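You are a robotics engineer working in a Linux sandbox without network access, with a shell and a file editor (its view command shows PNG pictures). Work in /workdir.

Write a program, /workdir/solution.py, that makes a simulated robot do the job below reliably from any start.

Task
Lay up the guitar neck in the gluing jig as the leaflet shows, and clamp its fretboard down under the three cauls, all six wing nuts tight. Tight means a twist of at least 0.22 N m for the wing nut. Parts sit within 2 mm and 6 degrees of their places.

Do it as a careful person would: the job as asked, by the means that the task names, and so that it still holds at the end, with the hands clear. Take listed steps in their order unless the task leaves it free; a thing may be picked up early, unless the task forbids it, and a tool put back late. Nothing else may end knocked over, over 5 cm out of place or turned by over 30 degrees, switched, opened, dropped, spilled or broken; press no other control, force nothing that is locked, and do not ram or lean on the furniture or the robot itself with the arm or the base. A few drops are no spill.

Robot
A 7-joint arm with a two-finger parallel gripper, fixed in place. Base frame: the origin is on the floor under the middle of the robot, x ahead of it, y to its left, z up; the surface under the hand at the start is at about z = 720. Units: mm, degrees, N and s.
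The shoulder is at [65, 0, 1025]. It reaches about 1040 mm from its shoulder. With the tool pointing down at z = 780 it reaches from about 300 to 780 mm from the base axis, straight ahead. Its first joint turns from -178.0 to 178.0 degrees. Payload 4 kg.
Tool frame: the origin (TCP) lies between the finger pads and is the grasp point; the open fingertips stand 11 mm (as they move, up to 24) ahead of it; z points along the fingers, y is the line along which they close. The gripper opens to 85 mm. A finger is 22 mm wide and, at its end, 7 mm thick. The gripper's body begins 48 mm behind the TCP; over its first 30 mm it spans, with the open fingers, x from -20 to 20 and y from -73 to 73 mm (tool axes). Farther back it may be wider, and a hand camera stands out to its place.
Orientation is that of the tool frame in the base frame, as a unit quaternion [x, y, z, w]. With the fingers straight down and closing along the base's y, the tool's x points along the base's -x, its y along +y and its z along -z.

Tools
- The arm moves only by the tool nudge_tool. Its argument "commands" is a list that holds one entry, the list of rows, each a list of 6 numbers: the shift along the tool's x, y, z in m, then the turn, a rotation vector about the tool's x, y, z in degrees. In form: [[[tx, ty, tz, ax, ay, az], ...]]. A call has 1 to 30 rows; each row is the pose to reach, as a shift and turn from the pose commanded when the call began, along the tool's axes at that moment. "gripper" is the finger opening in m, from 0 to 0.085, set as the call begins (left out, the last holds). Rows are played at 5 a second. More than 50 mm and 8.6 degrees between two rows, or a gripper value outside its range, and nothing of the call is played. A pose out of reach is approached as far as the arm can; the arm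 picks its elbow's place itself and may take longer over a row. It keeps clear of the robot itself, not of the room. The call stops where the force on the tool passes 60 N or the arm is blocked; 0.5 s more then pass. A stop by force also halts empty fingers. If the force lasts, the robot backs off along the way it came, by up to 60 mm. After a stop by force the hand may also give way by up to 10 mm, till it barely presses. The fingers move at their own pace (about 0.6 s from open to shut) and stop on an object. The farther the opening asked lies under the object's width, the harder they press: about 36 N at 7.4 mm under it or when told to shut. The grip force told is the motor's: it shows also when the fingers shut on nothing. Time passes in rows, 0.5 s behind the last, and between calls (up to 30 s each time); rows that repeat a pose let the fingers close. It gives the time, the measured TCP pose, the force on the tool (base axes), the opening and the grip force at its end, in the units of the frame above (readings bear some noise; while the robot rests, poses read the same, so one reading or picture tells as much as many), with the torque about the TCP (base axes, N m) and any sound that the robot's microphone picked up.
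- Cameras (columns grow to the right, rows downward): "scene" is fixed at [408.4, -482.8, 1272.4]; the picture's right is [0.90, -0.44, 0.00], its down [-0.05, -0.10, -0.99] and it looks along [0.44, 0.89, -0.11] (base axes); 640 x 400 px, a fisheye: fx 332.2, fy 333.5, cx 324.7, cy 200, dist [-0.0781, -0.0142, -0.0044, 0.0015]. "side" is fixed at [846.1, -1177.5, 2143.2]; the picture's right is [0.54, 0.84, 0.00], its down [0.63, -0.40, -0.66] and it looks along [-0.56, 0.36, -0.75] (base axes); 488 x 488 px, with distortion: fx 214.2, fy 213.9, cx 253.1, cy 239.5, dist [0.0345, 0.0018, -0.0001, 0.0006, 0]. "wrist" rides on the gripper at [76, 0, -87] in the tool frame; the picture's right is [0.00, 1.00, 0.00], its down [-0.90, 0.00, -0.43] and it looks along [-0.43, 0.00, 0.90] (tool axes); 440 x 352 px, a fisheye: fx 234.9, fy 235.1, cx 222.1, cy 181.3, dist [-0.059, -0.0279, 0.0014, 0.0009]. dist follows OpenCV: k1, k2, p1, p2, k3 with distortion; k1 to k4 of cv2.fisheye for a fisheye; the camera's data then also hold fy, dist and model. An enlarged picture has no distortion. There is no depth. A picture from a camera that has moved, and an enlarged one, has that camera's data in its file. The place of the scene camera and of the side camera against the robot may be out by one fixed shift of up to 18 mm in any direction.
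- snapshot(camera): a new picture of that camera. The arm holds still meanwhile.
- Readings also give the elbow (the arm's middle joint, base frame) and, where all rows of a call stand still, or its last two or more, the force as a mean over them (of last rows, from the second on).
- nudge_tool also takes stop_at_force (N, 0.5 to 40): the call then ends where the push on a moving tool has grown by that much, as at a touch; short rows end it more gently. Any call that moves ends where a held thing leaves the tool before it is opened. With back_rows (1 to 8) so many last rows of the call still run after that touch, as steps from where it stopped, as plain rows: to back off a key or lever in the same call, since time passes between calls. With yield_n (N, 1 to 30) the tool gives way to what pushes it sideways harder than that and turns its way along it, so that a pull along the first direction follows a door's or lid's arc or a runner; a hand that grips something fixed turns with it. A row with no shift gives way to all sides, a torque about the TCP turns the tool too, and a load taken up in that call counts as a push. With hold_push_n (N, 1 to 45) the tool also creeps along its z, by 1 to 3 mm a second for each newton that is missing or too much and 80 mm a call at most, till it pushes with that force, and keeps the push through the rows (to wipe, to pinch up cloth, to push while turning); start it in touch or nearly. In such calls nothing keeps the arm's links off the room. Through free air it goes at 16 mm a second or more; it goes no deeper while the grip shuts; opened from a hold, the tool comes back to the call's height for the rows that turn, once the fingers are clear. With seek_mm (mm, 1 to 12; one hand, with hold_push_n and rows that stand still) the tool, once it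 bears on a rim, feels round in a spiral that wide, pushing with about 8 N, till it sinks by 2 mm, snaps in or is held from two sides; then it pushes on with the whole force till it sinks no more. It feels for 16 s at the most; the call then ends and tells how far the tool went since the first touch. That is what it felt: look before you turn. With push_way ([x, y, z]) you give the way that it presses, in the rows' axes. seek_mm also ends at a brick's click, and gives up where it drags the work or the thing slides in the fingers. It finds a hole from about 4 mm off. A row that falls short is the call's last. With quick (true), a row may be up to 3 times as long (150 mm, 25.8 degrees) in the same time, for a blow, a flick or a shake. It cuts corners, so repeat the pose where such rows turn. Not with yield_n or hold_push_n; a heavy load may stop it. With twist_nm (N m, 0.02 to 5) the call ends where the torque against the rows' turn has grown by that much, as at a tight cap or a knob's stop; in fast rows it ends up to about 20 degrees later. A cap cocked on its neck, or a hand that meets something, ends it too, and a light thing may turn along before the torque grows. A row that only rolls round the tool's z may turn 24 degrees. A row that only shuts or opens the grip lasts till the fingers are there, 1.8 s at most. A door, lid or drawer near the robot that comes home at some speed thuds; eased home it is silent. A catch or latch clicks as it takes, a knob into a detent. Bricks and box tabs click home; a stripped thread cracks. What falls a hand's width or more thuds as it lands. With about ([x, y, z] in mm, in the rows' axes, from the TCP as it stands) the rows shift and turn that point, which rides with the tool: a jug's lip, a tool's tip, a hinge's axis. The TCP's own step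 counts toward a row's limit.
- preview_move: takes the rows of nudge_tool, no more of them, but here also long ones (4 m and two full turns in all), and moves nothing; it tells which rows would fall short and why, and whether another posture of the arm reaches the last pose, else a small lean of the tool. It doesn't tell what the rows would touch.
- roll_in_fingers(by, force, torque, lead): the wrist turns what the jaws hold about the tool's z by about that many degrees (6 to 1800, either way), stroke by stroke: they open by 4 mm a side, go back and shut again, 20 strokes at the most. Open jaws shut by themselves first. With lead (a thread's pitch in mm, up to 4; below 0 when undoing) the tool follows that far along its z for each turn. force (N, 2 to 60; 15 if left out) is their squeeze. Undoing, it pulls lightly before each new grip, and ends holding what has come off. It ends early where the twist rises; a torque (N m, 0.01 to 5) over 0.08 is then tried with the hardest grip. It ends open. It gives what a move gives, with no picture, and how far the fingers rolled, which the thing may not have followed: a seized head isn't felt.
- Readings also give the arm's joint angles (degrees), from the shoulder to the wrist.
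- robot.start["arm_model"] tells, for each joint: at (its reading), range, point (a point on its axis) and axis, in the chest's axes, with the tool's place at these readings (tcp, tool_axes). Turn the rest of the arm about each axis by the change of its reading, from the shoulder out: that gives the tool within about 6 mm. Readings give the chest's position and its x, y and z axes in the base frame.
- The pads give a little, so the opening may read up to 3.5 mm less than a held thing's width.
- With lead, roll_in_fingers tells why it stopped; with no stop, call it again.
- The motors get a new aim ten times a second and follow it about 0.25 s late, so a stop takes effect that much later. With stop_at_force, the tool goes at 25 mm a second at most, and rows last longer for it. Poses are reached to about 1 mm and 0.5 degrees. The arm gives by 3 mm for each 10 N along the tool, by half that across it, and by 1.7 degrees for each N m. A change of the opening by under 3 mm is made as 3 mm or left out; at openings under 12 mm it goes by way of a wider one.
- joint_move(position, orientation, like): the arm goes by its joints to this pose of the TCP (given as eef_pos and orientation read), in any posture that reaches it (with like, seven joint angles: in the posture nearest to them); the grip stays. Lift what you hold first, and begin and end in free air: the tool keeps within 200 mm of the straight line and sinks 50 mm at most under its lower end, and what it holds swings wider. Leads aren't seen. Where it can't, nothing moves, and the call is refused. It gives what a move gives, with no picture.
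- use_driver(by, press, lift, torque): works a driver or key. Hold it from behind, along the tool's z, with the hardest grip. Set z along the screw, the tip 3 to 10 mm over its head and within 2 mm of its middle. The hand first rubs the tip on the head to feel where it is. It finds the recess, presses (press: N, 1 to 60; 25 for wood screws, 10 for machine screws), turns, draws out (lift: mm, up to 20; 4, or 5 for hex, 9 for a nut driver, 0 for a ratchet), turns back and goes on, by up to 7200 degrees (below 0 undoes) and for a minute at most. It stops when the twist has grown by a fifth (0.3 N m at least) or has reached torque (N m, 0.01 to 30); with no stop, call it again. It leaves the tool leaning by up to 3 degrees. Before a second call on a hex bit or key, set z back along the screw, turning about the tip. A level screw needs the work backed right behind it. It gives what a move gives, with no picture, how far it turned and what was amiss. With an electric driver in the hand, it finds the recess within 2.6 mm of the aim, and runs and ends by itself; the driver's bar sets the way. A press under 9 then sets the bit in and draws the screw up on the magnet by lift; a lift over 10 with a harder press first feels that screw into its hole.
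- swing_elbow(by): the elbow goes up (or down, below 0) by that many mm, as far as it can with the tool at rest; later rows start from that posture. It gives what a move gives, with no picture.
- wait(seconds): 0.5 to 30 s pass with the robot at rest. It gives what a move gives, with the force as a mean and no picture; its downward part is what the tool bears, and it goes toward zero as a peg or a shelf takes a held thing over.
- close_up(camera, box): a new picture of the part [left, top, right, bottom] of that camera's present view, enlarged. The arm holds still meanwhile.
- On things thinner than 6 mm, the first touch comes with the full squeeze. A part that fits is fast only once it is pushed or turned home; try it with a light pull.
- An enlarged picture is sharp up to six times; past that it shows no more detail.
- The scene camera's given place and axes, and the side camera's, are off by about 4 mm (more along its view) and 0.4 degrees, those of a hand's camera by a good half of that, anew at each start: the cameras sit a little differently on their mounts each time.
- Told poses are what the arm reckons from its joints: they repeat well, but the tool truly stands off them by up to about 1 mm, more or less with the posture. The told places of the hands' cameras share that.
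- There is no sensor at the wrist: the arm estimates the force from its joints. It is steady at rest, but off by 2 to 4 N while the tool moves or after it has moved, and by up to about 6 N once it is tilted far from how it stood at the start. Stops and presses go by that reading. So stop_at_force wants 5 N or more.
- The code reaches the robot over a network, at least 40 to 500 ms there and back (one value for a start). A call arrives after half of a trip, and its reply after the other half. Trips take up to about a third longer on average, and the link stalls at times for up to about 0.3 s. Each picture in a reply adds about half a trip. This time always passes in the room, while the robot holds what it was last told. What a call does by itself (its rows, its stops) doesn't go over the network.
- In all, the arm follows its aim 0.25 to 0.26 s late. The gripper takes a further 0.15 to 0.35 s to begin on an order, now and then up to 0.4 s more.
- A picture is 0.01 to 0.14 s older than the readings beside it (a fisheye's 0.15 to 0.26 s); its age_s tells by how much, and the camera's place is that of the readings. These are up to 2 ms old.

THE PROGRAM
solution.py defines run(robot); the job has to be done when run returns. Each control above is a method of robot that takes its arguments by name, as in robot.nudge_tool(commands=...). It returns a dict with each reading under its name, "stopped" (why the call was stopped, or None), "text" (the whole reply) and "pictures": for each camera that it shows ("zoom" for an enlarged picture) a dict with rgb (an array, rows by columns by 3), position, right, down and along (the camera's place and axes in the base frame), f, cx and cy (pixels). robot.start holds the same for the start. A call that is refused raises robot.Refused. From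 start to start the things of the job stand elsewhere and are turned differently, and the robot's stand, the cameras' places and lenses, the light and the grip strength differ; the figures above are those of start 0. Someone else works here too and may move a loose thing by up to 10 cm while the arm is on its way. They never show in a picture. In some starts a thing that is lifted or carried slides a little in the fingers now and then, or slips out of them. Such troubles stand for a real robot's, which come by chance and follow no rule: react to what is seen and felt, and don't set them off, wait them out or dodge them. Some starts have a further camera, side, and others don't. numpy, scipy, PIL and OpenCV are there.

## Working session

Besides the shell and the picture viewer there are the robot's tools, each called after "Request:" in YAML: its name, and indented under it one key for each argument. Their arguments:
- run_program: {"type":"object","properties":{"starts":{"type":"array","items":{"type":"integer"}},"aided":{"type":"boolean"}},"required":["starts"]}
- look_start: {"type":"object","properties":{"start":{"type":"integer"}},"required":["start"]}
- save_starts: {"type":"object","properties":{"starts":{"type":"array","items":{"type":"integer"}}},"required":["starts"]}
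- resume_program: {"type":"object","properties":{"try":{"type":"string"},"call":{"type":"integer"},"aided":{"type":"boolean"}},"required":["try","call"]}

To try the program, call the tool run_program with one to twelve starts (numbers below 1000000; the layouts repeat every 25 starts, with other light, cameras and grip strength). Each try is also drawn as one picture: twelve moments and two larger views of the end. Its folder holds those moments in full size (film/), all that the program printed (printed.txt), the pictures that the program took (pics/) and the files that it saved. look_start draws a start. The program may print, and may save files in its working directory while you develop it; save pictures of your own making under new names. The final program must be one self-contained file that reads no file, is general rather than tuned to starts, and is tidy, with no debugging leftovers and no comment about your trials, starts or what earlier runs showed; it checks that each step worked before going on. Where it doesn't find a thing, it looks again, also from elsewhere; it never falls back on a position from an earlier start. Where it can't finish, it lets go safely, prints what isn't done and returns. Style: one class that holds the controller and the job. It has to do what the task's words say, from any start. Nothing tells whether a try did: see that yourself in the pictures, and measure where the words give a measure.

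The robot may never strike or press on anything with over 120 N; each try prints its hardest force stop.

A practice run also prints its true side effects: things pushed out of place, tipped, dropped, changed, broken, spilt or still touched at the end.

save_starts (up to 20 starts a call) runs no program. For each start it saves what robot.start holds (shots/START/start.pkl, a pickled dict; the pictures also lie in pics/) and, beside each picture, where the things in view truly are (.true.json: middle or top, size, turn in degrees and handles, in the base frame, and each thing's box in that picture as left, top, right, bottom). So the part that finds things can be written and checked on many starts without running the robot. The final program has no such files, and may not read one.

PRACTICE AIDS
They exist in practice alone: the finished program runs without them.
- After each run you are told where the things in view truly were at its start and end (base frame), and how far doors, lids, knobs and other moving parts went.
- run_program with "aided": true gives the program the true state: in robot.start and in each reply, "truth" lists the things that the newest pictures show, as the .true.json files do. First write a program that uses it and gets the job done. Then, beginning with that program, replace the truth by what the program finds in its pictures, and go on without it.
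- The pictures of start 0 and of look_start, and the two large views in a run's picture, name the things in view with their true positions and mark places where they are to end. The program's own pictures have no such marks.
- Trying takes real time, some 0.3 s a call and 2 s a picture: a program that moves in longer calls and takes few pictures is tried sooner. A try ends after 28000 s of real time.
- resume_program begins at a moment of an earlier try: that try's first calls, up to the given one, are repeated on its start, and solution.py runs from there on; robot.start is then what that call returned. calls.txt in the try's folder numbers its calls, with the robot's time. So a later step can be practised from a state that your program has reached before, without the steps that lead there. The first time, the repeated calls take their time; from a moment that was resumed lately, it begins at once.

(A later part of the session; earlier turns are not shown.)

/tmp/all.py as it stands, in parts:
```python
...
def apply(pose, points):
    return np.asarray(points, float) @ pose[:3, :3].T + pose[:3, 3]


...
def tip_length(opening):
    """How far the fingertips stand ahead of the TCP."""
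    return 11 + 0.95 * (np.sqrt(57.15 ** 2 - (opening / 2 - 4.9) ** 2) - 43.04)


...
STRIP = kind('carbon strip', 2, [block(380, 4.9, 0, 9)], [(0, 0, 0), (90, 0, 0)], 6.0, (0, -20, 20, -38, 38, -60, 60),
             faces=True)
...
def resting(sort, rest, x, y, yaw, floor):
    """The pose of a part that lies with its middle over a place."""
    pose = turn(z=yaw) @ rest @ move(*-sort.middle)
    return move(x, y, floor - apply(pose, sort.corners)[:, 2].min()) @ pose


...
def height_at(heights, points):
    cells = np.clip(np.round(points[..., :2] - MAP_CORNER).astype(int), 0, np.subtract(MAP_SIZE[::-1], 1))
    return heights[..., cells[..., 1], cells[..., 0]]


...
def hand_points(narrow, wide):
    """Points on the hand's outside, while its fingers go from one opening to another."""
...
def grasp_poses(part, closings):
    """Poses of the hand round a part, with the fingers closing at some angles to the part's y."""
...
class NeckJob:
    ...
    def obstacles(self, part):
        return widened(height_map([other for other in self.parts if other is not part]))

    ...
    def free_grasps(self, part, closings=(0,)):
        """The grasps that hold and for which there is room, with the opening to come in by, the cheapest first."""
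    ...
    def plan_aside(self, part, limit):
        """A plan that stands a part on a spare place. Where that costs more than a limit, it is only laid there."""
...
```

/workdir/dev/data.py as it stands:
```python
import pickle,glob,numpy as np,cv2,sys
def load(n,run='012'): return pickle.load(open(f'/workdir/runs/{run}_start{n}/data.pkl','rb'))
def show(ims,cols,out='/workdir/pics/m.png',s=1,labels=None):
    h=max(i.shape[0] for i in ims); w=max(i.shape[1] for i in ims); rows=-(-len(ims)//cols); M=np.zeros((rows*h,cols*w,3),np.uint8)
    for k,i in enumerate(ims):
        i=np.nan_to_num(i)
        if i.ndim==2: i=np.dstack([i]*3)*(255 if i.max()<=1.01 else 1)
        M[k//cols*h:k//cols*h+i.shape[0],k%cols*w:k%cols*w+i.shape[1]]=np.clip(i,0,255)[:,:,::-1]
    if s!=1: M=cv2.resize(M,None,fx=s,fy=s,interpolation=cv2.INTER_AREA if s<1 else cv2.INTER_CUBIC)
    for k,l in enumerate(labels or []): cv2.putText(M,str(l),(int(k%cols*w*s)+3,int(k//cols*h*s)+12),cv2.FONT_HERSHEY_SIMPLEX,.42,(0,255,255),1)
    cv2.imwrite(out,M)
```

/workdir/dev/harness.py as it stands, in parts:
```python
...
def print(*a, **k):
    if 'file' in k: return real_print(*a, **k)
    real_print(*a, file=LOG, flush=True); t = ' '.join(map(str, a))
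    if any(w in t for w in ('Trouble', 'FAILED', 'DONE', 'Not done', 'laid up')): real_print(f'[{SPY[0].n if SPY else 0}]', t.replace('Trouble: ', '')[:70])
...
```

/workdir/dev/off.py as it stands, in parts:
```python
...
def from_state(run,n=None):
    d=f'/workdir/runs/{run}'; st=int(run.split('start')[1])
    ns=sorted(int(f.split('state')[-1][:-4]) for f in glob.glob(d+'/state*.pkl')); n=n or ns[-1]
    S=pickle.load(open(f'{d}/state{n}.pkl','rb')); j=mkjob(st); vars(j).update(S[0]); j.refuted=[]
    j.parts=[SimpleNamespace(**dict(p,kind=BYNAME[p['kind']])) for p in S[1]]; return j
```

```bash
cd /workdir/dev && cat > t64.py <<'EOF'
from off import *
for run in ('062_start162','062_start169','062_start164'):
    ns=sorted(int(f.split('state')[-1][:-4]) for f in glob.glob(f'/workdir/runs/{run}/state*.pkl'))
    j=from_state(run,ns[2]); part=[p for p in j.parts if p.kind is STRIP and not p.placed][0]
    for y in (-76,-76.5,-77,-77.5,-78):
        part.pose=resting(STRIP,STRIP.rests[1],-40,y,0.05,0); G=j.free_grasps(part); P=j.plan_aside(part,5)
        print(run,y,len(G),[(round(g.cost,1),g.offset,round(g.opening,1),round(apply(g.pose,(0,0,tip_length(9)))[2],1)) for g in G[:3]],P and round(P.cost,1))
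obst=j.obstacles(part); part.pose=resting(STRIP,STRIP.rests[1],-40,-77,0.05,0)
g=[g for g in grasp_poses(part,(0,)) if abs(g.pose[2,2])>0.999][0]
pts=apply(g.pose,hand_points(9,12)); hr=np.clip(pts[:,2]-pts[:,2].min()-15,0,5); need=height_at(obst,pts)[3]-pts[:,2]+hr
print(np.unique(np.c_[pts[need>0][:,1:],need[need>0]].round(1),axis=0))
EOF
python3 t64.py
```

```text
062_start162 -76 40 [(np.float64(6.4), -20, np.float64(12.4), np.float64(1.0)), (np.float64(6.4), -20, np.float64(12.4), np.float64(1.0)), (np.float64(6.6), -38, np.float64(12.4), np.float64(1.0))] 6.7
062_start162 -76.5 62 [(np.float64(6.2), 0, np.float64(12.4), np.float64(1.0)), (np.float64(6.2), 0, np.float64(12.4), np.float64(1.0)), (np.float64(6.4), -20, np.float64(12.4), np.float64(1.0))] 6.5
062_start162 -77 62 [(np.float64(4.6), -20, np.float64(14.0), np.float64(1.0)), (np.float64(4.6), -20, np.float64(14.0), np.float64(1.0)), (np.float64(4.8), -38, np.float64(14.0), np.float64(1.0))] 4.9
062_start162 -77.5 62 [(np.float64(4.4), 0, np.float64(14.0), np.float64(1.0)), (np.float64(4.4), 0, np.float64(14.0), np.float64(1.0)), (np.float64(4.6), -20, np.float64(14.0), np.float64(1.0))] 4.7
062_start162 -78 62 [(np.float64(3.1), -20, np.float64(14.0), np.float64(1.0)), (np.float64(3.1), -20, np.float64(14.0), np.float64(1.0)), (np.float64(3.3), -38, np.float64(14.0), np.float64(1.0))] 3.4
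062_start169 -76 40 [(np.float64(6.3), -20, np.float64(12.4), np.float64(1.0)), (np.float64(6.3), -20, np.float64(12.4), np.float64(1.0)), (np.float64(6.5), -38, np.float64(12.4), np.float64(1.0))] 6.5
062_start169 -76.5 62 [(np.float64(6.1), 0, np.float64(12.4), np.float64(1.0)), (np.float64(6.1), 0, np.float64(12.4), np.float64(1.0)), (np.float64(6.3), -20, np.float64(12.4), np.float64(1.0))] 6.3
062_start169 -77 62 [(np.float64(4.5), -20, np.float64(14.0), np.float64(1.0)), (np.float64(4.5), -20, np.float64(14.0), np.float64(1.0)), (np.float64(4.7), -38, np.float64(14.0), np.float64(1.0))] 4.7
062_start169 -77.5 62 [(np.float64(4.3), 0, np.float64(14.0), np.float64(1.0)), (np.float64(4.3), 0, np.float64(14.0), np.float64(1.0)), (np.float64(4.5), -20, np.float64(14.0), np.float64(1.0))] 4.5
062_start169 -78 62 [(np.float64(3.0), -20, np.float64(14.0), np.float64(1.0)), (np.float64(3.0), -20, np.float64(14.0), np.float64(1.0)), (np.float64(3.2), -38, np.float64(14.0), np.float64(1.0))] 3.2
062_start164 -76 40 [(np.float64(6.3), -20, np.float64(12.4), np.float64(1.0)), (np.float64(6.3), -20, np.float64(12.4), np.float64(1.0)), (np.float64(6.6), -38, np.float64(12.4), np.float64(1.0))] 6.5
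062_start164 -76.5 62 [(np.float64(6.1), 0, np.float64(12.4), np.float64(1.0)), (np.float64(6.1), 0, np.float64(12.4), np.float64(1.0)), (np.float64(6.3), -20, np.float64(12.4), np.float64(1.0))] 6.3
062_start164 -77 62 [(np.float64(4.5), -20, np.float64(14.0), np.float64(1.0)), (np.float64(4.5), -20, np.float64(14.0), np.float64(1.0)), (np.float64(4.8), -38, np.float64(14.0), np.float64(1.0))] 4.7
062_start164 -77.5 62 [(np.float64(4.3), 0, np.float64(14.0), np.float64(1.0)), (np.float64(4.3), 0, np.float64(14.0), np.float64(1.0)), (np.float64(4.5), -20, np.float64(14.0), np.float64(1.0))] 4.5
062_start164 -78 62 [(np.float64(3.0), -20, np.float64(14.0), np.float64(1.0)), (np.float64(3.0), -20, np.float64(14.0), np.float64(1.0)), (np.float64(3.3), -38, np.float64(14.0), np.float64(1.0))] 3.2
[[-61.6  18.4   0.6]
 [-61.5  18.4   0.6]
 [-60.1  18.4   0.6]]
```

```bash
cd /workdir; ls; ls dev src; cat dev/build.sh; wc -l src/* solution.py; cmp solution.py dev/final_2.py && echo same
```

```text
__pycache__
dev
pics
runs
scan
shots
solution.py
src
start0
dev:
base.py
build.sh
cal.pkl
data.py
ed.py
exp_a.py
exp_b.py
exp_c.py
exp_d.py
exp_data.py
exp_e.py
exp_f.py
exp_g.py
exp_h.py
exp_i.py
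exp_j.py
exp_k.py
fin.py
final_1.py
final_2.py
final_3.py
geo.py
harness.py
lay.py
mkstate.py
mont.py
mv.sh
off.py
p61.py
p62.py
p63.py
p64.py
p65.py
p66.py
pics.py
pk.py
src_final_2
state.py
t1.py
t10.py
t11.py
t12.py
t13.py
t14.py
t15.py
t16.py
t17.py
t18.py
t19.py
t2.py
t20.py
t21.py
t22.py
t23.py
t24.py
t25.py
t26.py
t27.py
t28.py
t29.py
t3.py
t30.py
t31.py
t32.py
t33.py
t34.py
t35.py
t36.py
t37.py
t38.py
t39.py
t4.py
t40.py
t41.py
t42.py
t43.py
t44.py
t45.py
t46.py
t47.py
t48.py
t49.py
t5.py
t50.py
t51.py
t52.py
t53.py
t54.py
t55.py
t56.py
t6.py
t60.py
t61.py
t62.py
t63.py
t64.py
t7.py
t8.py
t9.py

src:
a_head.py
b_shapes.py
b_world.py
c_arm.py
d_fit.py
d_jig.py
e_parts.py
f_plan.py
g_handle.py
h_job.py
i_nuts.py
j_work.py
#!/bin/bash
# build.sh [experiment]  -> solution.py
cd /workdir
if [ -z "$1" ]; then cat src/*.py | grep -v "print('   " > solution.py; else cat src/*.py dev/harness.py dev/state.py dev/$1.py > solution.py; fi
python3 -m py_compile solution.py; wc -l solution.py
   146 src/a_head.py
   203 src/b_shapes.py
   149 src/b_world.py
   266 src/c_arm.py
    87 src/d_fit.py
    79 src/d_jig.py
   269 src/e_parts.py
   182 src/f_plan.py
   136 src/g_handle.py
   163 src/h_job.py
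   112 src/i_nuts.py
    68 src/j_work.py
  1810 solution.py
  3670 total
same
```

```bash
cd /workdir; cat src/c_arm*; cat dev/harness.py; cat dev/exp_j.py; cat dev/mkstate.py
```

```text
class Trouble(Exception):
    """A step did not work and has to be tried afresh."""


class NeckJob:
    """The controller and the job."""

    def __init__(self, robot):
        self.robot = robot
        model = robot.start['arm_model']
        joints = np.array(model['point'])
        self.shoulder = joints[1] + robot.start['chest position']
        self.links = np.linalg.norm([joints[3] - joints[1], joints[5] - joints[3], model['tcp'] - joints[5]], axis=1)
        self.frame = move(z=BENCH_Z)
        self.mount_error = np.eye(4)
        self.lens = robot.start['pictures']['wrist']
        self.note(robot.start)
        self.mount = inverse(self.measured) @ camera_pose(self.lens)
        self.reset_aim()
        self.bench_colour = None
        self.parts, self.doubtful, self.refuted, self.failed = [], [], [], []
        self.surveyed, self.astray = False, False
        self.held = None

    # ------------------------------------------------------------------ moving

    @property
    def tool(self):
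        return inverse(self.frame) @ self.measured

    @property
    def aim(self):
        return inverse(self.frame) @ self.commanded

    def note(self, reply):
        self.reply = reply
        self.measured = move(*reply['eef_pos'])
        self.measured[:3, :3] = Rotation.from_quat(reply['orientation']).as_matrix()
        self.gap = reply['finger_gap']

    def reset_aim(self):
        self.commanded = self.measured.copy()
        self.aim_doubt = np.diag([0.6] * 3 + [0.25] * 3) ** 2

    def play(self, poses, touching=False, **options):
        """Plays up to 30 poses as rows. Tells whether the call was stopped."""
        start = inverse(self.aim)
        rows = [list(to_step(start @ pose) * ([0.001] * 3 + [1] * 3)) for pose in poses]
        self.note(self.robot.nudge_tool(commands=[rows], **options))
        if self.reply['stopped']:
            self.reset_aim()
            if self.held and 'left the tool' in self.reply['stopped']:
                lost, self.held = self.held.part, None
                raise Trouble(f'the {lost.kind.name} slipped out of the fingers')
        else:
            self.follow_aim(start @ poses[-1], touching)
        return bool(self.reply['stopped'])

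    def follow_aim(self, step, touching):
        """Rows count from the commanded pose, which is never told: a Kalman filter keeps track of it."""
        self.commanded = self.commanded @ step
        back = step[:3, :3].T
        carry = np.kron(np.eye(2), back)
        carry[:3, 3:] = back @ np.cross(step[:3, 3], np.eye(3)) * np.pi / 180
        length = np.linalg.norm(step[:3, 3])
        self.aim_doubt = carry @ self.aim_doubt @ carry.T + np.diag([0.05 + length / 1000] * 3 + [0.02] * 3) ** 2
        if touching:
            return
        if (apart(self.commanded, self.measured) > (8, 3)).any():
            self.reset_aim()
            return
        miss = to_step(inverse(self.commanded) @ self.measured)
        noise = np.diag([0.3 + length / 400] * 3 + [0.12 + length / 2000] * 3) ** 2
        gain = self.aim_doubt @ np.linalg.inv(self.aim_doubt + noise)
        self.commanded = self.commanded @ from_step(gain @ miss)
        self.aim_doubt = self.aim_doubt - gain @ self.aim_doubt

    def posture(self, pose):
        """The arm at a pose, with its elbow up.

        Gives its stretch, the upper arm's lean, the forearm's heading and pitch, and the wrist's swivel, bend and roll.
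        """
        tool = self.frame @ pose
        upper, fore, hand = self.links
        wrist = tool[:3, 3] - hand * tool[:3, 2] - self.shoulder
        stretch = np.linalg.norm(wrist)
        droop = np.arccos(np.clip((stretch ** 2 + fore ** 2 - upper ** 2) / (2 * stretch * fore), -1, 1))
        rise = np.arcsin(wrist[2] / stretch)
        lean, pitch = 90 - np.degrees(rise + np.arcsin(fore * np.sin(droop) / upper)), np.degrees(droop - rise)
        x, y, z = ((turn(z=heading(wrist)) @ turn(y=pitch)).T @ tool)[:3, :3].T
        hinge = np.array([0, -z[2], z[1]])
        return np.array([stretch, lean, heading(wrist), pitch,
                         heading(hinge[1:]), np.degrees(np.arccos(z[0])), heading((-hinge @ y, hinge @ x))])

    def strain(self, pose):
        """Near 0 for an easy pose, over 1 for one that the arm should not be sent to."""
        stretch, lean, side, _, swivel, bend, roll = self.posture(pose)
        beyond_mast = abs(side) - min(83 + lean / 2, 106)
        return max((stretch - 600) / (sum(self.links[:2]) - 612), (380 - stretch) / 80, (24 - lean) / 12,
                   (abs(swivel) - 40) / 80, (bend - 90) / 22, (48 - bend) / 28, (abs(roll) - 100) / 58,
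                   1 + beyond_mast / 12, 0)

    def outward(self, place):
        """The direction from the shoulder to a place."""
        return heading(np.array(place[:2]) - apply(inverse(self.frame), self.shoulder)[:2])

    def way(self, start, goal, pace):
        """Poses along the straight line to a goal, over which the wrist's joints turn evenly."""
        first, last = (self.posture(pose)[2:] for pose in (start, goal))
        last[0] = first[0] + wrap(last[0] - first[0])

        def between(share):
            side, pitch, swivel, bend, roll = first + (last - first) * share
            forearm = inverse(self.frame) @ turn(z=side) @ turn(y=pitch)
            pose = forearm @ turn(x=swivel) @ turn(y=bend + 90) @ turn(z=180 - roll)
            pose[:3, 3] = (start + (goal - start) * share)[:3, 3]
            return pose

        probes = [between(share) for share in np.linspace(0, 1, 7)]
        count = int(6 * max((apart(a, b) / (pace, 7.9)).max() for a, b in zip(probes, probes[1:]))) + 1
        return [between(share) for share in np.linspace(0, 1, count + 1)]

    def run_rows(self, poses, **options):
        """Plays any number of poses. Tells whether a call was stopped."""
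        for first in range(0, len(poses), 30):
            chunk = poses[first:first + 30]
            joint = path(self.aim, chunk[0])[:-1] if first else []
            if joint and self.play(joint, **options) or self.play(chunk, **options):
                return True
        return False

    def line(self, goal, pace=45.0, rest=1, **options):
        """Moves straight to a goal. Tells whether the move was stopped."""
        return self.run_rows(path(self.aim, goal, pace) + [goal] * rest, **options)

    def safe_lifts(self, poses):
        """How far the hand has to be raised at some poses to be safely over everything, and its part too."""
        heights = height_map([part for part in self.parts if not self.held or part is not self.held.part])
        heights = np.maximum(heights, cv2.dilate(np.clip(heights, 16, 100), np.ones((41, 41))))
        points = hand_points(0, 85)
        if self.held:
            width = round(self.held.width)
            points = np.vstack([hand_points(width, width), apply(self.held.grip, self.held.part.kind.skin)])
        return np.array([max((height_at(heights, swept) + 10 - swept[:, 2]).max(), 0)
                         for swept in (apply(pose, points) for pose in poses)])

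    def route(self, goal):
        """Poses that lead to a goal over everything on the bench. A part is carried low, so that it cannot fall far."""
        pace, stops = 26.0 if self.held else 45.0, []
        if (apart(self.aim, move(z=self.aim[2, 3] - goal[2, 3]) @ goal) > (15, 10)).any():
            stops = self.way(self.aim, goal, pace)
            heights = np.array([pose[2, 3] for pose in stops])
            levels = np.maximum(heights + self.safe_lifts(stops), 0 if self.held else TRAVEL_Z)
            levels = np.maximum(levels, ndimage.maximum_filter1d(np.where(levels > heights, levels, 0), 3))
            stops = [move(z=lift) @ pose for pose, lift in zip(stops, levels - heights)]
        return [pose for a, b in zip([self.aim] + stops, stops + [goal]) for pose in path(a, b, pace)] + [goal]

    def failure(self, pose, reason):
        """Notes a pose of the hand that has not worked, so that the next try chooses another."""
        self.failed.append(pose)
        return Trouble(reason)

    def has_failed(self, pose):
        """Whether the fingertips have already failed at about this place, turned about this way."""
        return any(np.linalg.norm(apply(pose - other, (0, 0, 20))[:2]) < 6 and pose[:3, 1] @ other[:3, 1] > 0.97
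                   for other in self.failed)

    def travel(self, goal, **options):
        """Goes to a goal through free air. A move that ends early without having met anything is taken up once more."""
        self.unwind()
        stopped = self.run_rows(self.route(goal), **options)
        unopposed = stopped and np.linalg.norm(self.reply['wrist_force']) < 8 and 'force' not in self.reply['stopped']
        if self.leave_mast() or unopposed:
            stopped = self.run_rows(self.route(goal), **options)
        if stopped:
            raise self.failure(goal, 'the arm was stopped on its way')
        if abs(self.reply['joint angles'][2]) > 40:
            self.note(self.robot.swing_elbow(by=200))
        for _ in range(3):
            if (apart(self.tool, goal) > (1.5, 0.7)).any():
                self.line(goal, rest=2)
        if (apart(self.tool, goal) > (4, 2)).any():
            raise self.failure(goal, 'the arm did not reach its goal')

    def leave_mast(self):
        """Swings a raised arm toward the robot's front if the mast at its side has held it up. Tells whether it did."""
        held_up = "robot's body" in self.reply['text'] and self.tool[2, 3] > 55
        if held_up:
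            pivot = inverse(self.frame) @ move(*self.shoulder)
            pose = pivot @ turn(z=-12 * np.sign(self.measured[1, 3])) @ inverse(pivot) @ self.aim
            self.line(move(z=max(TRAVEL_Z + 25 - pose[2, 3], 0)) @ pose)
        return held_up

    def lookout(self, side):
        """A pose high over the bench, in a direction from the shoulder."""
        x, y, _ = apply(inverse(self.frame), self.shoulder) + apply(turn(z=side), (510, 0, 0))
        return tool_pose((x, y, 340), side, 18)

    def unwind(self):
        """Turns an arm back that is twisted or flipped over, for it would soon meet the ends of its joints."""
        _, shoulder, twist, _, _, wrist, _ = self.reply['joint angles']
        if (min(shoulder, wrist) < 0 or abs(twist) > 60) and not self.held:
            self.line(move(z=max(220 - self.aim[2, 3], 0)) @ self.aim)
            self.leave_mast()
            pose = self.lookout(self.outward(self.tool[:3, 3]))
            _, lean, side, pitch, _, bend, _ = self.posture(pose)
            pose = self.frame @ pose
            with suppress(self.robot.Refused):
                self.note(self.robot.joint_move(position=list(pose[:3, 3]),
                                                orientation=list(Rotation.from_matrix(pose[:3, :3]).as_quat()),
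                                                like=[side, lean, 0, 90 + pitch - lean, 0, bend, 0]))
                self.reset_aim()

    def set_fingers(self, opening):
        self.play([self.aim], touching=True, gripper=opening / 1000)

    # ------------------------------------------------------------------ taking pictures

    def camera(self, view):
        return inverse(self.frame) @ view.told @ self.mount_error

    def pixels(self, view, points):
        return to_pixels(view.picture, apply(inverse(self.camera(view)), points))

    def shoot(self, target=None, size=None):
        """A wrist picture: the whole one, or an enlarged square round a target, taken again if it is washed out."""
        if target is None:
            picture = self.robot.snapshot(camera='wrist')['pictures']['wrist']
        else:
            seen = apply(inverse(self.tool @ self.mount @ self.mount_error), target)
            height, width = self.lens['rgb'].shape[:2]
            half = np.clip(self.lens['f'] * size / 2 / np.linalg.norm(seen), 37, height / 2 - 1)
            middle = np.clip(to_pixels(self.lens, seen), half, [width - half, height - half])
            box = [int(edge) for edge in np.r_[middle - half, middle + half]]
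            pictures = []
            while len(pictures) < 4 and all(washed_out(picture) > 0.25 for picture in pictures):
                pictures.append(self.robot.close_up(camera='wrist', box=box)['pictures']['zoom'])
            picture = min(pictures, key=washed_out)
        return self.as_view(picture)

    def as_view(self, picture):
        smooth = cv2.GaussianBlur(picture['rgb'].astype(np.float32), (0, 0), 0.8)
        view = SimpleNamespace(picture=picture, told=camera_pose(picture), log=np.log(smooth + 8))
        view.hidden = self.hidden(view, self.gap)
        return view

    def view_pose(self, target, distance, side, lean=0.0, slant=0.0):
        """The tool's pose with the camera at a distance from a target, its view slanting toward its side."""
        pose = tool_pose((0, 0, 0), side, lean)
        eye = target - distance * tool_pose((0, 0, 0), side, slant)[:3, 2]
        return move(*eye - apply(pose, self.mount[:3, 3])) @ pose

    def look(self, target, size, distance, side=None, lean=10.0, slant=0.0):
        """Looks down at a square round a target, more from the side where the arm's reach asks for it."""
        target = np.array(target, float)
        out = self.outward(target)
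        side = out if side is None else side
        poses = [self.view_pose(target, distance, out + wrap(side - out) * share, lean + more + extra, slant + more)
                 for more in (0, 8, 16, 24, 32, -10, -20) for share in (1, 0.7, 0.4, 0) for extra in (0, 15)]
        lifts = self.safe_lifts(poses)
        poses = [move(z=lift) @ pose for pose, lift in zip(poses, lifts)]
        strains = [self.strain(pose) + self.has_failed(pose) for pose in poses]
        costs = np.maximum(strains, 0.85) + np.maximum(lifts - 25, 0) / 200
        self.travel(poses[costs.argmin()], gripper=0.085)
        return self.shoot(target, size)



# ---------------- development harness ----------------
import pickle, time, traceback, json
real_print = print; LOG = open('log.txt', 'w'); SPY = []
def print(*a, **k):
    if 'file' in k: return real_print(*a, **k)
    real_print(*a, file=LOG, flush=True); t = ' '.join(map(str, a))
    if any(w in t for w in ('Trouble', 'FAILED', 'DONE', 'Not done', 'laid up')): real_print(f'[{SPY[0].n if SPY else 0}]', t.replace('Trouble: ', '')[:70])
def things(o):
    t = o.get('truth') or []
    return t['things'] if isinstance(t, dict) else t
class Spy:
    def __init__(s, robot):
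        s.r = robot; s.start = robot.start; s.Refused = robot.Refused; s.truth = things(robot.start); s.n = 0; s.log = open('moves.txt', 'w')
    def __getattr__(s, name):
        f = getattr(s.r, name)
        def call(**kw):
            o = f(**kw); s.n += 1
            if 'truth' in o and o.get('pictures'): s.truth = things(o)
            extra = [l[:160] for l in o['text'].split('\n') if l.split(':')[0] not in ('clock','eef_pos','orientation','wrist_force','ft_torque','finger_gap','grip_force','joint angles','elbow','chest position','chest axes') and not l.startswith('joints allow') and not l.startswith('truth')]
            k = {a: (len(b[0]) if a == 'commands' else b) for a, b in kw.items()}
            if 'eef_pos' in o:
                s.clock = o['clock']; J = getattr(s, 'job', None)
                p = np.round(apply(inverse(J.frame), o['eef_pos']), 1).tolist() if J else o['eef_pos']
                print(s.n, o['clock'], name, k, 'p', p, 'F', o['wrist_force'], 'T', o['ft_torque'], 'gap', o['finger_gap'], o['grip_force'], np.round(o['joint angles']).astype(int).tolist(), o['stopped'], extra, file=s.log, flush=True)
            else: print(s.n, name, k, file=s.log, flush=True)
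            return o
        return call
def true_parts(job, truth, name=None):
    out = []
    for t in truth:
        if name is None or t['name'] == name:
            out.append((t['name'], apply(inverse(job.frame), t['centre']), wrap(t['yaw'] - heading(job.frame[:3, 0])), t['tilt']))
    return out
def record(job, spy):
    """Keeps every view, and the arguments of settle and of last looks, in rec.pkl."""
    out = open('rec.pkl', 'wb'); count = [0]
    def put(**k): pickle.dump(dict(k, call=spy.n, frame=job.frame, err=job.mount_error, bench=job.bench_colour), out); out.flush()
    shoot, settle, spot, fit_part = job.shoot, job.settle, job.spot, job.fit_part; depth = [0]
    def s(*a, **k):
        v = shoot(*a, **k); v.id = count[0]; count[0] += 1
        p = dict(v.picture); p['rgb'] = cv2.imencode('.png', p['rgb'])[1]
        put(what='view', id=v.id, picture=p, gap=job.gap, tool=job.measured, truth=spy.truth, held=job.held and (job.held.part.kind.name, job.held.grip)); return v
    def se(guess, views):
        pose = guess.pose; depth[0] += 1; r = settle(guess, views); depth[0] -= 1
        put(what='settle', kind=guess.kind.name, pose=pose, views=[v.id for v in views], result=r.pose, share=r.share, score=r.score)
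        print(f'  [{spy.n}] settle {guess.kind.name} at {centre(r).round(1)} tilt {np.degrees(np.arccos(min(r.pose[2,2],1))):.0f} share {r.share:.2f} score {r.score:.2f}'); return r
    def sp(sort, views, area, *a):
        r = spot(sort, views, area, *a); put(what='spot', kind=sort.name, views=[v.id for v in views], found=[(p.pose, p.score) for p in r]); return r
    def fp(part, views, *a):
        pose = part.pose; r = fit_part(part, views, *a)
        if not depth[0]: put(what='fit', kind=part.kind.name, pose=pose, views=[v.id for v in views], result=part.pose, share=r, args=a)
        return r
    job.shoot, job.settle, job.spot, job.fit_part = s, se, sp, fp
def dump_state(job):
    part = lambda p: dict(vars(p), kind=p.kind.name)
    held = job.held and dict(vars(job.held), part=[p is job.held.part for p in job.parts].index(True))
    return dict(frame=job.frame, mount_error=job.mount_error, bench_colour=job.bench_colour, commanded=job.commanded, mount=job.mount,
                lens=dict(job.lens, rgb=np.zeros((352, 440, 0))), shoulder=job.shoulder, links=job.links), [part(p) for p in job.parts], held
def load_state(spy, state):
    job = NeckJob.__new__(NeckJob); job.robot = spy; vars(job).update(state[0]); byname = {k.name: k for k in KINDS}
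    job.note(spy.start); job.aim_doubt = np.diag([0.3] * 3 + [0.1] * 3) ** 2; job.doubtful = []; job.failed = []; job.refuted = []; job.surveyed = True; job.astray = False
    job.parts = [SimpleNamespace(**dict(p, kind=byname[p['kind']])) for p in state[1]]
    job.held = state[2] and SimpleNamespace(**dict(state[2], part=job.parts[state[2]['part']]))
    return job
def begin(robot, state=None):
    spy = Spy(robot); job = load_state(spy, pickle.loads(__import__('base64').b64decode(state))) if state else NeckJob(spy); spy.job = job; record(job, spy)
    spy.clock = robot.start['clock']; SPY.append(spy)
    def say(t):
        print(f'== {t} call {spy.n} t={spy.clock}', flush=True); pickle.dump(dump_state(job), open(f'state{spy.n}.pkl', 'wb'))
    return spy, job, say
def run(robot):
    spy, job, say = begin(robot, STATE); job.reset_aim(); measure = job.measure
    def m(guess):
        r = measure(guess)
        print('DONE', [(apply(inverse(job.frame), t['centre']).round().astype(int).tolist(), t['tilt'], round(wrap(t['yaw']-heading(job.frame[:3,0]),180))) for t in spy.truth if guess.kind.name in t['name']], r and upright(r)); return r
    job.measure = m
    global ATTEMPTS; ATTEMPTS = 3
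    try:
        print('DONE', job.attempt(job.stand_bone)); say('bone')
    except Exception: traceback.print_exc(file=__import__('sys').stdout)
import sys,glob,base64
d=glob.glob(f'/workdir/runs/{sys.argv[1]}*')[0]
open('/workdir/dev/state.py','w').write('STATE = %r\n'%base64.b64encode(open(f'{d}/state{sys.argv[2]}.pkl','rb').read()))
```

```bash
cd /workdir; cat src/f_plan.py src/g_handle.py
```

```text
    # ------------------------------------------------------------------ planning

    def obstacles(self, part):
        return widened(height_map([other for other in self.parts if other is not part]))

    def working_strain(self, pose):
        """The strain at a pose that the hand comes down to from the height at which it travels."""
        return max(self.strain(pose), self.strain(move(z=TRAVEL_Z - pose[2, 3]) @ pose) - 0.04)

    def lifts(self, pose, width, opening, obstacles):
        """For each margin, how far a hand at a pose has to be raised to be clear of everything."""
        points = apply(pose, hand_points(round(width), round(opening)))
        headroom = np.clip(points[:, 2] - points[:, 2].min() - 15, 0, 5)
        return np.maximum((height_at(obstacles, points) - points[:, 2] + headroom).max(axis=1), 0)

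    def free_grasps(self, part, closings=(0,)):
        """The grasps that hold and for which there is room, with the opening to come in by, the cheapest first."""
        obstacles, free = self.obstacles(part), []
        rooms = [(14, 0), (8, 0.4), (5, 1.2), (3.4, 3.0)][:4 if part.kind.long else 3]
        for grasp in grasp_poses(part, closings):
            strain, options = self.working_strain(grasp.pose) + 2 * self.has_failed(grasp.pose), []
            for room, tightness in rooms if strain <= 1 else ():
                lifts = self.lifts(grasp.pose, grasp.width, grasp.width + room, obstacles)
                for lift, index in zip(*np.unique(lifts, return_index=True)):
                    if lift < part.kind.size[2] - 2:
                        width, depth = pinch(part, move(z=lift) @ grasp.pose, grasp.width)
                        if depth > 2.1:
                            options.append((tightness + MARGIN_COSTS[index] + 2 / depth + lift / 10, room, lift, width))
                if not lifts[0]:
                    break
            if options:
                cost, room, lift, width = min(options)
                grasp.pose, grasp.opening = move(z=lift) @ grasp.pose, grasp.width + room
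                grasp.square &= width > grasp.width - 2
                grasp.width, grasp.cost = width, grasp.cost + cost + strain ** 2
                free.append(grasp)
        return sorted(free, key=lambda grasp: grasp.cost)

    def plan(self, part, options, goals, slack):
        """The cheapest of some grasps with one of some goals for the part; None if no pair will do.

        The slack is how far above its goal the part may be let go.
        """
        obstacles, best = self.obstacles(part), None
        for grasp in options:
            if best and grasp.cost >= best.cost:
                break
            poses = np.array(goals).reshape(-1, 4, 4) @ inverse(part.pose) @ grasp.pose
            for goal, pose in zip(goals, poses):
                if pose[2, 2] < -0.45 and (strain := self.working_strain(pose)) <= 1:
                    lifts = self.lifts(pose, grasp.width, grasp.width + 9, obstacles)
                    cost = np.where(lifts <= slack + 0.1, MARGIN_COSTS + lifts / 10, np.inf).min()
                    cost += grasp.cost + strain ** 2 + 1 + pose[2, 2] + 5 * (1 - goal[2, 2]) * (goal[2, 2] > 0.8)
                    if cost < (best.cost if best else np.inf):
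                        way = self.way(grasp.pose, pose, 45.0)
                        cost += len(way) / 50
                        if cost < (best.cost if best else np.inf) and max(map(self.strain, way)) < 1.05:
                            best = SimpleNamespace(grasp=grasp, goal=goal, cost=cost)
        return best

    def plan_upright(self, part):
        """A plan that stands a part on a spare place.

        A wing nut or the bone nut rights itself from a small tilt. An overturned caul is tipped over an edge,
        onto its next face. A bar that lies flat is pinched by a rolled hand: a strip swings upright between
        the pads, the rod is rolled on.
        """
        sort, rests = part.kind, [np.eye(4)]
        square = [grasp for grasp in self.free_grasps(part, (0, 90) if sort is BONE else (0,)) if grasp.square]
        if sort is NUT and not upright(part):
            rests += [turn(y=20), turn(y=30)]
        if sort is BONE and not upright(part):
            rests = [turn(x=half + sign * 18) for half in (0, 180) for sign in (-1, 1)]
        if sort is CAUL and not upright(part):
            roll = heading(part.pose[2, [2, 1]])
            rests = [turn(x=roll - np.sign(roll) * (60 if abs(roll) > 135 else 54))]
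        if sort.long and not upright(part):
            square = [grasp for grasp in square if abs(grasp.pose[2, 1]) > 0.5]
            rests = [turn(x=half + sign * (50 if sort is STRIP else 22)) for half in (0, 180) for sign in (-1, 1)]
        places = [pose for rest in rests for pose in self.spare_places(part, rest)]
        return self.plan(part, square, places, 1.5 if sort is BONE else 5.0)

    def plan_aside(self, part, limit):
        """A plan that stands a part on a spare place. Where that costs more than a limit, it is only laid there."""
        sort, plan = part.kind, self.plan_upright(part)
        if plan and plan.cost < limit:
            return plan
        options = self.free_grasps(part, range(0, 180, 15) if sort in (NUT, BONE) else (0,))
        as_it_lies = turn(*to_step(inverse(level_axes(part)) @ part.pose)[3:])
        rest = ON_WING_TIPS if sort is NUT and not upright(part) else as_it_lies
        home, places, costs = part.pose, self.spare_places(part, rest)[:24], []
        for part.pose in places:
            onward = self.plan_upright(part)
            costs.append(onward.cost if onward else 99)
        part.pose = home
        if plan and plan.cost < min(costs, default=99) + 1:
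            return plan
        places = [pose for pose, cost in zip(places, costs) if cost < min(costs) + 0.7]
        shifted = [resting(sort, as_it_lies, *apply(pose, sort.middle)[:2], heading((pose @ inverse(rest))[:3, 0]), 0)
                   for pose in places if not sort.long]
        for grasps, goals in (([grasp for grasp in options if grasp.square], places), (options, shifted)):
            other = self.plan(part, grasps, goals, 4.0)
            if other and (not plan or other.cost + 1.5 < plan.cost):
                return other
        return plan or self.plan(part, options, self.spare_places(part, as_it_lies), 4.0)

    def spare_places(self, part, rest):
        """Free places within easy reach, as poses in a given rest: on the bench, or on the rack for a long part."""
        heights, poses = self.obstacles(part)[0], []
        places, floor = product((-75, -125, -25), (-170, -130, -190), range(0, 360, 30)), 0
        if part.kind.long:
            rack = [(-147.5, 0), (-113.5, 0), (-154, 0), (-178, -10.5), (-178, 10.5)]
            places, floor = [(-75, y, yaw + flip) for y, yaw in rack for flip in (0, 180)], RACK_TOP + 1.5
        for x, y, yaw in places:
            pose = resting(part.kind, rest, x, y, yaw, floor)
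            if height_at(heights, apply(pose, part.kind.skin * (1 if floor else [1.3, 1.3, 1]))).max() <= floor:
                poses.append(pose)
        return poses

    def pushes(self, part, step, others, everything):
        """Ways to push a part by a step with the shut fingertips: each a cost, a start and an end."""
        middle = np.r_[centre(part)[:2], bottom(part) + 2]
        for side, lean in product(range(0, 360, 30), (0, 15)):
            poses = [fingertip_pose(middle + step * share, side, lean) for share in np.arange(6, -13, -1) / 10]
            lifts = np.maximum.accumulate([self.lifts(pose, 0, 0, others)[2] for pose in poses])
            for pose, lift in zip(poses[8:], lifts[8:]):
                start, over, end = (move(z=lift) @ stop for stop in (pose, poses[6], poses[0]))
                if not self.lifts(start, 0, 0, everything)[2]:
                    if (purchase := self.lifts(over, 0, 0, everything)[3]) > 3:
                        yield 15 / purchase, start, end
                    break

    def drags(self, part, step, others):
        """Ways to drag a part by a step, with the shut fingertips pressed on its top."""
        sort, axes, skin = part.kind, level_axes(part), apply(part.pose, part.kind.skin)
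        for along in (0, -35, 35, -70, 70, -105, 105) if sort.long else (0,):
            near = skin[abs(apply(inverse(axes), skin)[:, 0] - along) < (15 if sort.long else np.inf)]
            peaks = near[near[:, 2] > near[:, 2].max() - 0.5]
            for side, lean in product(heading(axes[:3, 0]) + np.arange(0, 360, 90 if sort.long else 30), (0, 15)):
                centred = fingertip_pose(peaks.mean(axis=0) - (0, 0, 1.8), side, lean)
                for x, y, _ in search(4.5, 0 if lean else 12 if sort.long else 9):
                    start = move(x, y) @ centred
                    under = (abs(apply(inverse(start), peaks)[:, :2]) < (10, 6.5)).all(axis=1)
                    way = (move(*step * share) @ start for share in np.linspace(0, 1, 9))
                    if under.sum() > 3 and not any(self.lifts(pose, 0, 0, others)[2] for pose in way):
                        yield 3 + np.hypot(x, y) / 9 + lean / 30 + abs(along) / 70, start, move(*step) @ start
                        break

    def shoves(self, part, heights):
        """Ways to push or drag a small part into the open: each a cost, a start and an end."""
        skin, others, everything = apply(part.pose, part.kind.skin), widened(heights), self.obstacles(None)
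        room = cv2.blur(np.minimum(ndimage.distance_transform_edt(heights < bottom(part) + 3), 45), (61, 61))
        for step in np.c_[circle(0, 0, 45, 24), np.zeros(24)]:
            swept = skin + step * np.linspace(0.1, 1, 9)[:, None, None]
            rubs = np.mean(height_at(heights, swept) > skin[:, 2] + 1)
            topples = (part.kind is BONE) * abs(step @ part.pose[:3, 1]) / 45
            hindrance = 40 * rubs + 4 * topples - height_at(room, centre(part) + step) / 10
            if on_bench(centre(part) + step, -45) and rubs < 0.25:
                ways = [*self.pushes(part, step, others, everything), *self.drags(part, 0.8 * step, others)]
                yield from ((cost + hindrance, start, end) for cost, start, end in ways)

    def slides(self, bar, heights):
        """Ways to drag a bar out of a narrow gap: sideways as far as it goes, or else on toward the jig's heel."""
        home, skin, others = bar.pose, apply(bar.pose, bar.kind.skin), widened(heights)
        cores, (along, across) = cv2.erode(heights, np.ones((3, 3))), level_axes(bar)[:3, :2].T
        for way, longest, in_vain in ((across, 25, 14), (-across, 25, 14), (along * np.sign(along[0]), 70, 10)):
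            rubs = [np.sum(height_at(cores, skin + way * length) > skin[:, 2] + 2.5) for length in range(longest)]
            length = next((length for length in range(3, longest) if rubs[length] > rubs[length - 1] + 3), longest)
            bar.pose = move(*way * (length - 1)) @ home
            onward = min([grasp.cost for grasp in self.free_grasps(bar)], default=in_vain)
            bar.pose = home
            if length > 4 and centre(bar)[0] + way[0] * length < BASE_X[1] - 10:
                yield from ((cost + onward, start, end) for cost, start, end in self.drags(bar, way * length, others))

    def plan_push(self, part):
        """The poses between which the shut fingertips push or drag a part into the open; None if there is no way."""
        heights, plans = height_map([other for other in self.parts if other is not part]), []
        for cost, start, end in (self.slides if part.kind.long else self.shoves)(part, heights):
            if (strain := max(map(self.working_strain, (start, end)))) <= 1:
                plans.append((cost + strain + 3 * self.has_failed(start), start, end))
        return min(plans, key=lambda plan: plan[0])[1:] if plans else None

    # ------------------------------------------------------------------ handling parts

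    def lower(self, goal, pace=8.0, guard=18.0):
        """Moves the hand to a goal at which it may press lightly. Gives how far short of it the hand stays."""
        self.line(goal, pace, rest=2, touching=True, stop_at_force=guard)
        return self.tool[2, 3] - goal[2, 3]

    def rise(self, height):
        goal = move(z=height) @ self.aim
        if self.line(goal, 12.0) and ('left the tool' not in self.reply['stopped'] or self.line(goal, 12.0)):
            raise Trouble('the hand was held back as it rose')

    def feel(self, x, y, height, depth=4.0, drag=0.0):
        """The height at which the shut fingertips touch, at a place where about a height is expected.

        With a drag, they then move that far along the jig while they press.
        """
        poses = [fingertip_pose((x, y, height), side, lean) for lean in (0, 10, 20, 30)
                 for side in ((90, -90) if not lean else (self.outward((x, y)), 90))]
        pose = min(poses, key=lambda pose: max(self.working_strain(pose), 0.8))
        self.travel(move(z=16) @ pose, gripper=0.0)
        self.lower(move(z=-depth) @ pose, 4.0)
        touched = apply(self.tool, FINGERTIPS)[:, 2].min()
        if drag:
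            self.line(move(x=drag) @ self.aim, 2.0, touching=True, stop_at_force=15)
        self.rise(20)
        return touched

    def holds(self):
        sort, width = self.held.part.kind, self.held.width
        narrowest = min(width, sort.size[1]) if sort.long else width
        return max(narrowest - 4.5, 0.7) < self.gap < width + 2

    def take(self, part, grasp):
        """Takes a part by a grasp, after a last look at it, and lifts it."""
        sort, grip = part.kind, inverse(grasp.pose) @ part.pose
        back = grasp.pose[2, :3] * [32, 0, 32]
        self.travel(grasp.pose @ move(*back), gripper=grasp.opening / 1000)
        target = apply(grasp.pose, (0, 0, 20)) if sort.long else centre(part)
        view = self.shoot(target, min(sort.size[0], 100) + 35)
        share = self.fit_part(part, [view], [1, 1, 0.01, 0.01, 0.01, 0.3 if sort.long else 1], [2, 1, 0.6])
        if share < (0.4 if sort is NUT else 0.68):
            raise self.failure(grasp.pose, f'the {sort.name} is no longer where it was')
        pose = part.pose @ inverse(grip)
        if sort is NUT and not upright(part):
            if self.lower(move(z=-2.5) @ pose, 6.0) > 5:
                raise self.failure(pose, f'the fingers did not get down beside the {sort.name}')
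            pose = move(z=self.tool[2, 3] - pose[2, 3] + 0.3) @ pose
            self.play([pose] * 2, touching=True)
        elif self.line(pose, 8.0, rest=2, stop_at_force=12) or abs(self.tool[2, 3] - pose[2, 3]) > 1.5:
            raise self.failure(pose, f'the fingers did not get down beside the {sort.name}')
        self.set_fingers(max(grasp.width - 10, 0) if grasp.square else 0)
        shift = inverse(self.tool)[:3, :3] @ (pose[:3, 3] - self.tool[:3, 3])
        self.held = SimpleNamespace(part=part, grip=move(shift[0], 0, shift[2]) @ grip, home=pose,
                                    width=grasp.width if grasp.square else max(self.gap, 2))
        if not self.holds() or np.linalg.norm(shift) > 6:
            self.held = None
            raise self.failure(pose, f'the fingers did not shut on the {sort.name}')
        self.astray = True
        self.rise(25)
        if self.tool[2, 3] < pose[2, 3] + 18:
            self.held = None
            raise self.failure(pose, f'the {sort.name} is caught')

    def carry(self, pose):
        """Brings the part in the hand to a pose."""
        self.travel(pose @ inverse(self.held.grip))
        if not self.holds():
            raise Trouble(f'the {self.held.part.kind.name} has slipped out')

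    def let_go(self, pose):
        """Opens the hand on a part that now has a pose, and goes up."""
        self.held.part.pose = pose
        sideways = abs(self.aim[2, 1]) > 0.5
        self.set_fingers(min(self.gap + (4 if sideways else 12), 85))
        self.held = None
        if sideways:
            self.line(self.aim @ move(z=-20), 3.0)
        self.rise(35)

    def set_down(self, pose):
        self.carry(move(z=20) @ pose)
        self.lower(move(z=-2.5) @ pose @ inverse(self.held.grip), 3.0)
        self.play([move(z=self.tool[2, 3] - self.aim[2, 3]) @ self.aim] * 2, touching=True)
        self.let_go(pose)

    def press_flat(self, nut):
        """Presses down both wings of a rolled nut, till it lies on their tips. Tells whether there was room."""
        obstacles, along = self.obstacles(nut), heading(nut.pose[:3, 1])
        for lean, side in product((0, 20, -20, 30, -30), (90, -90)):
            x, y, _ = apply(nut.pose, (0, 0, 16 if lean else 25))
            pose = fingertip_pose((x, y, bottom(nut) + 2.5), along + side, lean)
            if self.working_strain(pose) <= 1 and not self.lifts(pose, FORK, FORK, obstacles)[2]:
                self.travel(move(z=30) @ pose, gripper=FORK / 1000)
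                self.lower(pose, 4.0)
                self.rise(25)
                return True
        return False

    def clear_out(self, part, limit):
        """Brings a part that lies badly to where it lies better. One that is hard to take is pushed into the open."""
        plan = self.plan_aside(part, limit)
        push = (not plan or plan.grasp.cost > limit + 0.5 and not part.kind.long) and self.plan_push(part)
        if push:
            start, end = push
            self.travel(move(z=25) @ start, gripper=0.0)
            self.failed.append(start)
            if self.lower(start, 4.0, 10.0) < 2.8 and not self.line(end, 4.0, touching=True, stop_at_force=15):
                part.pose = move(*(end - start)[:3, 3] * (1 if part.kind.long else 0.6)) @ part.pose
            self.rise(25)
        elif plan:
            self.take(part, plan.grasp)
            self.set_down(plan.goal)
        else:
            raise Trouble(f'the hand has no room to take the {part.kind.name}')

    def fetch(self, sort, goals, slack=0.0):
        """Takes a part of a sort in such a way that it can go to one of the goals, and gives that goal.

        A part that lies badly for that is first stood on a spare place, or else just moved there.
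        """
        part, pressed = self.locate(sort), False
        for moved in range(7):
            if upright(part):
                options = [grasp for grasp in self.free_grasps(part)
                           if grasp.square and not grasp.closing and not (sort is NUT and grasp.offset)]
                plan = self.plan(part, options, goals, slack)
                if plan and (plan.cost < 4.5 or moved):
                    self.take(part, plan.grasp)
                    return plan.goal
            pressed = sort is NUT and rolled(part) and not pressed and self.press_flat(part)
            if not pressed:
                self.clear_out(part, 4.5 + moved)
            part = self.measure(part) or self.locate(sort)
        raise Trouble(f'the {sort.name} does not come to lie well')
```

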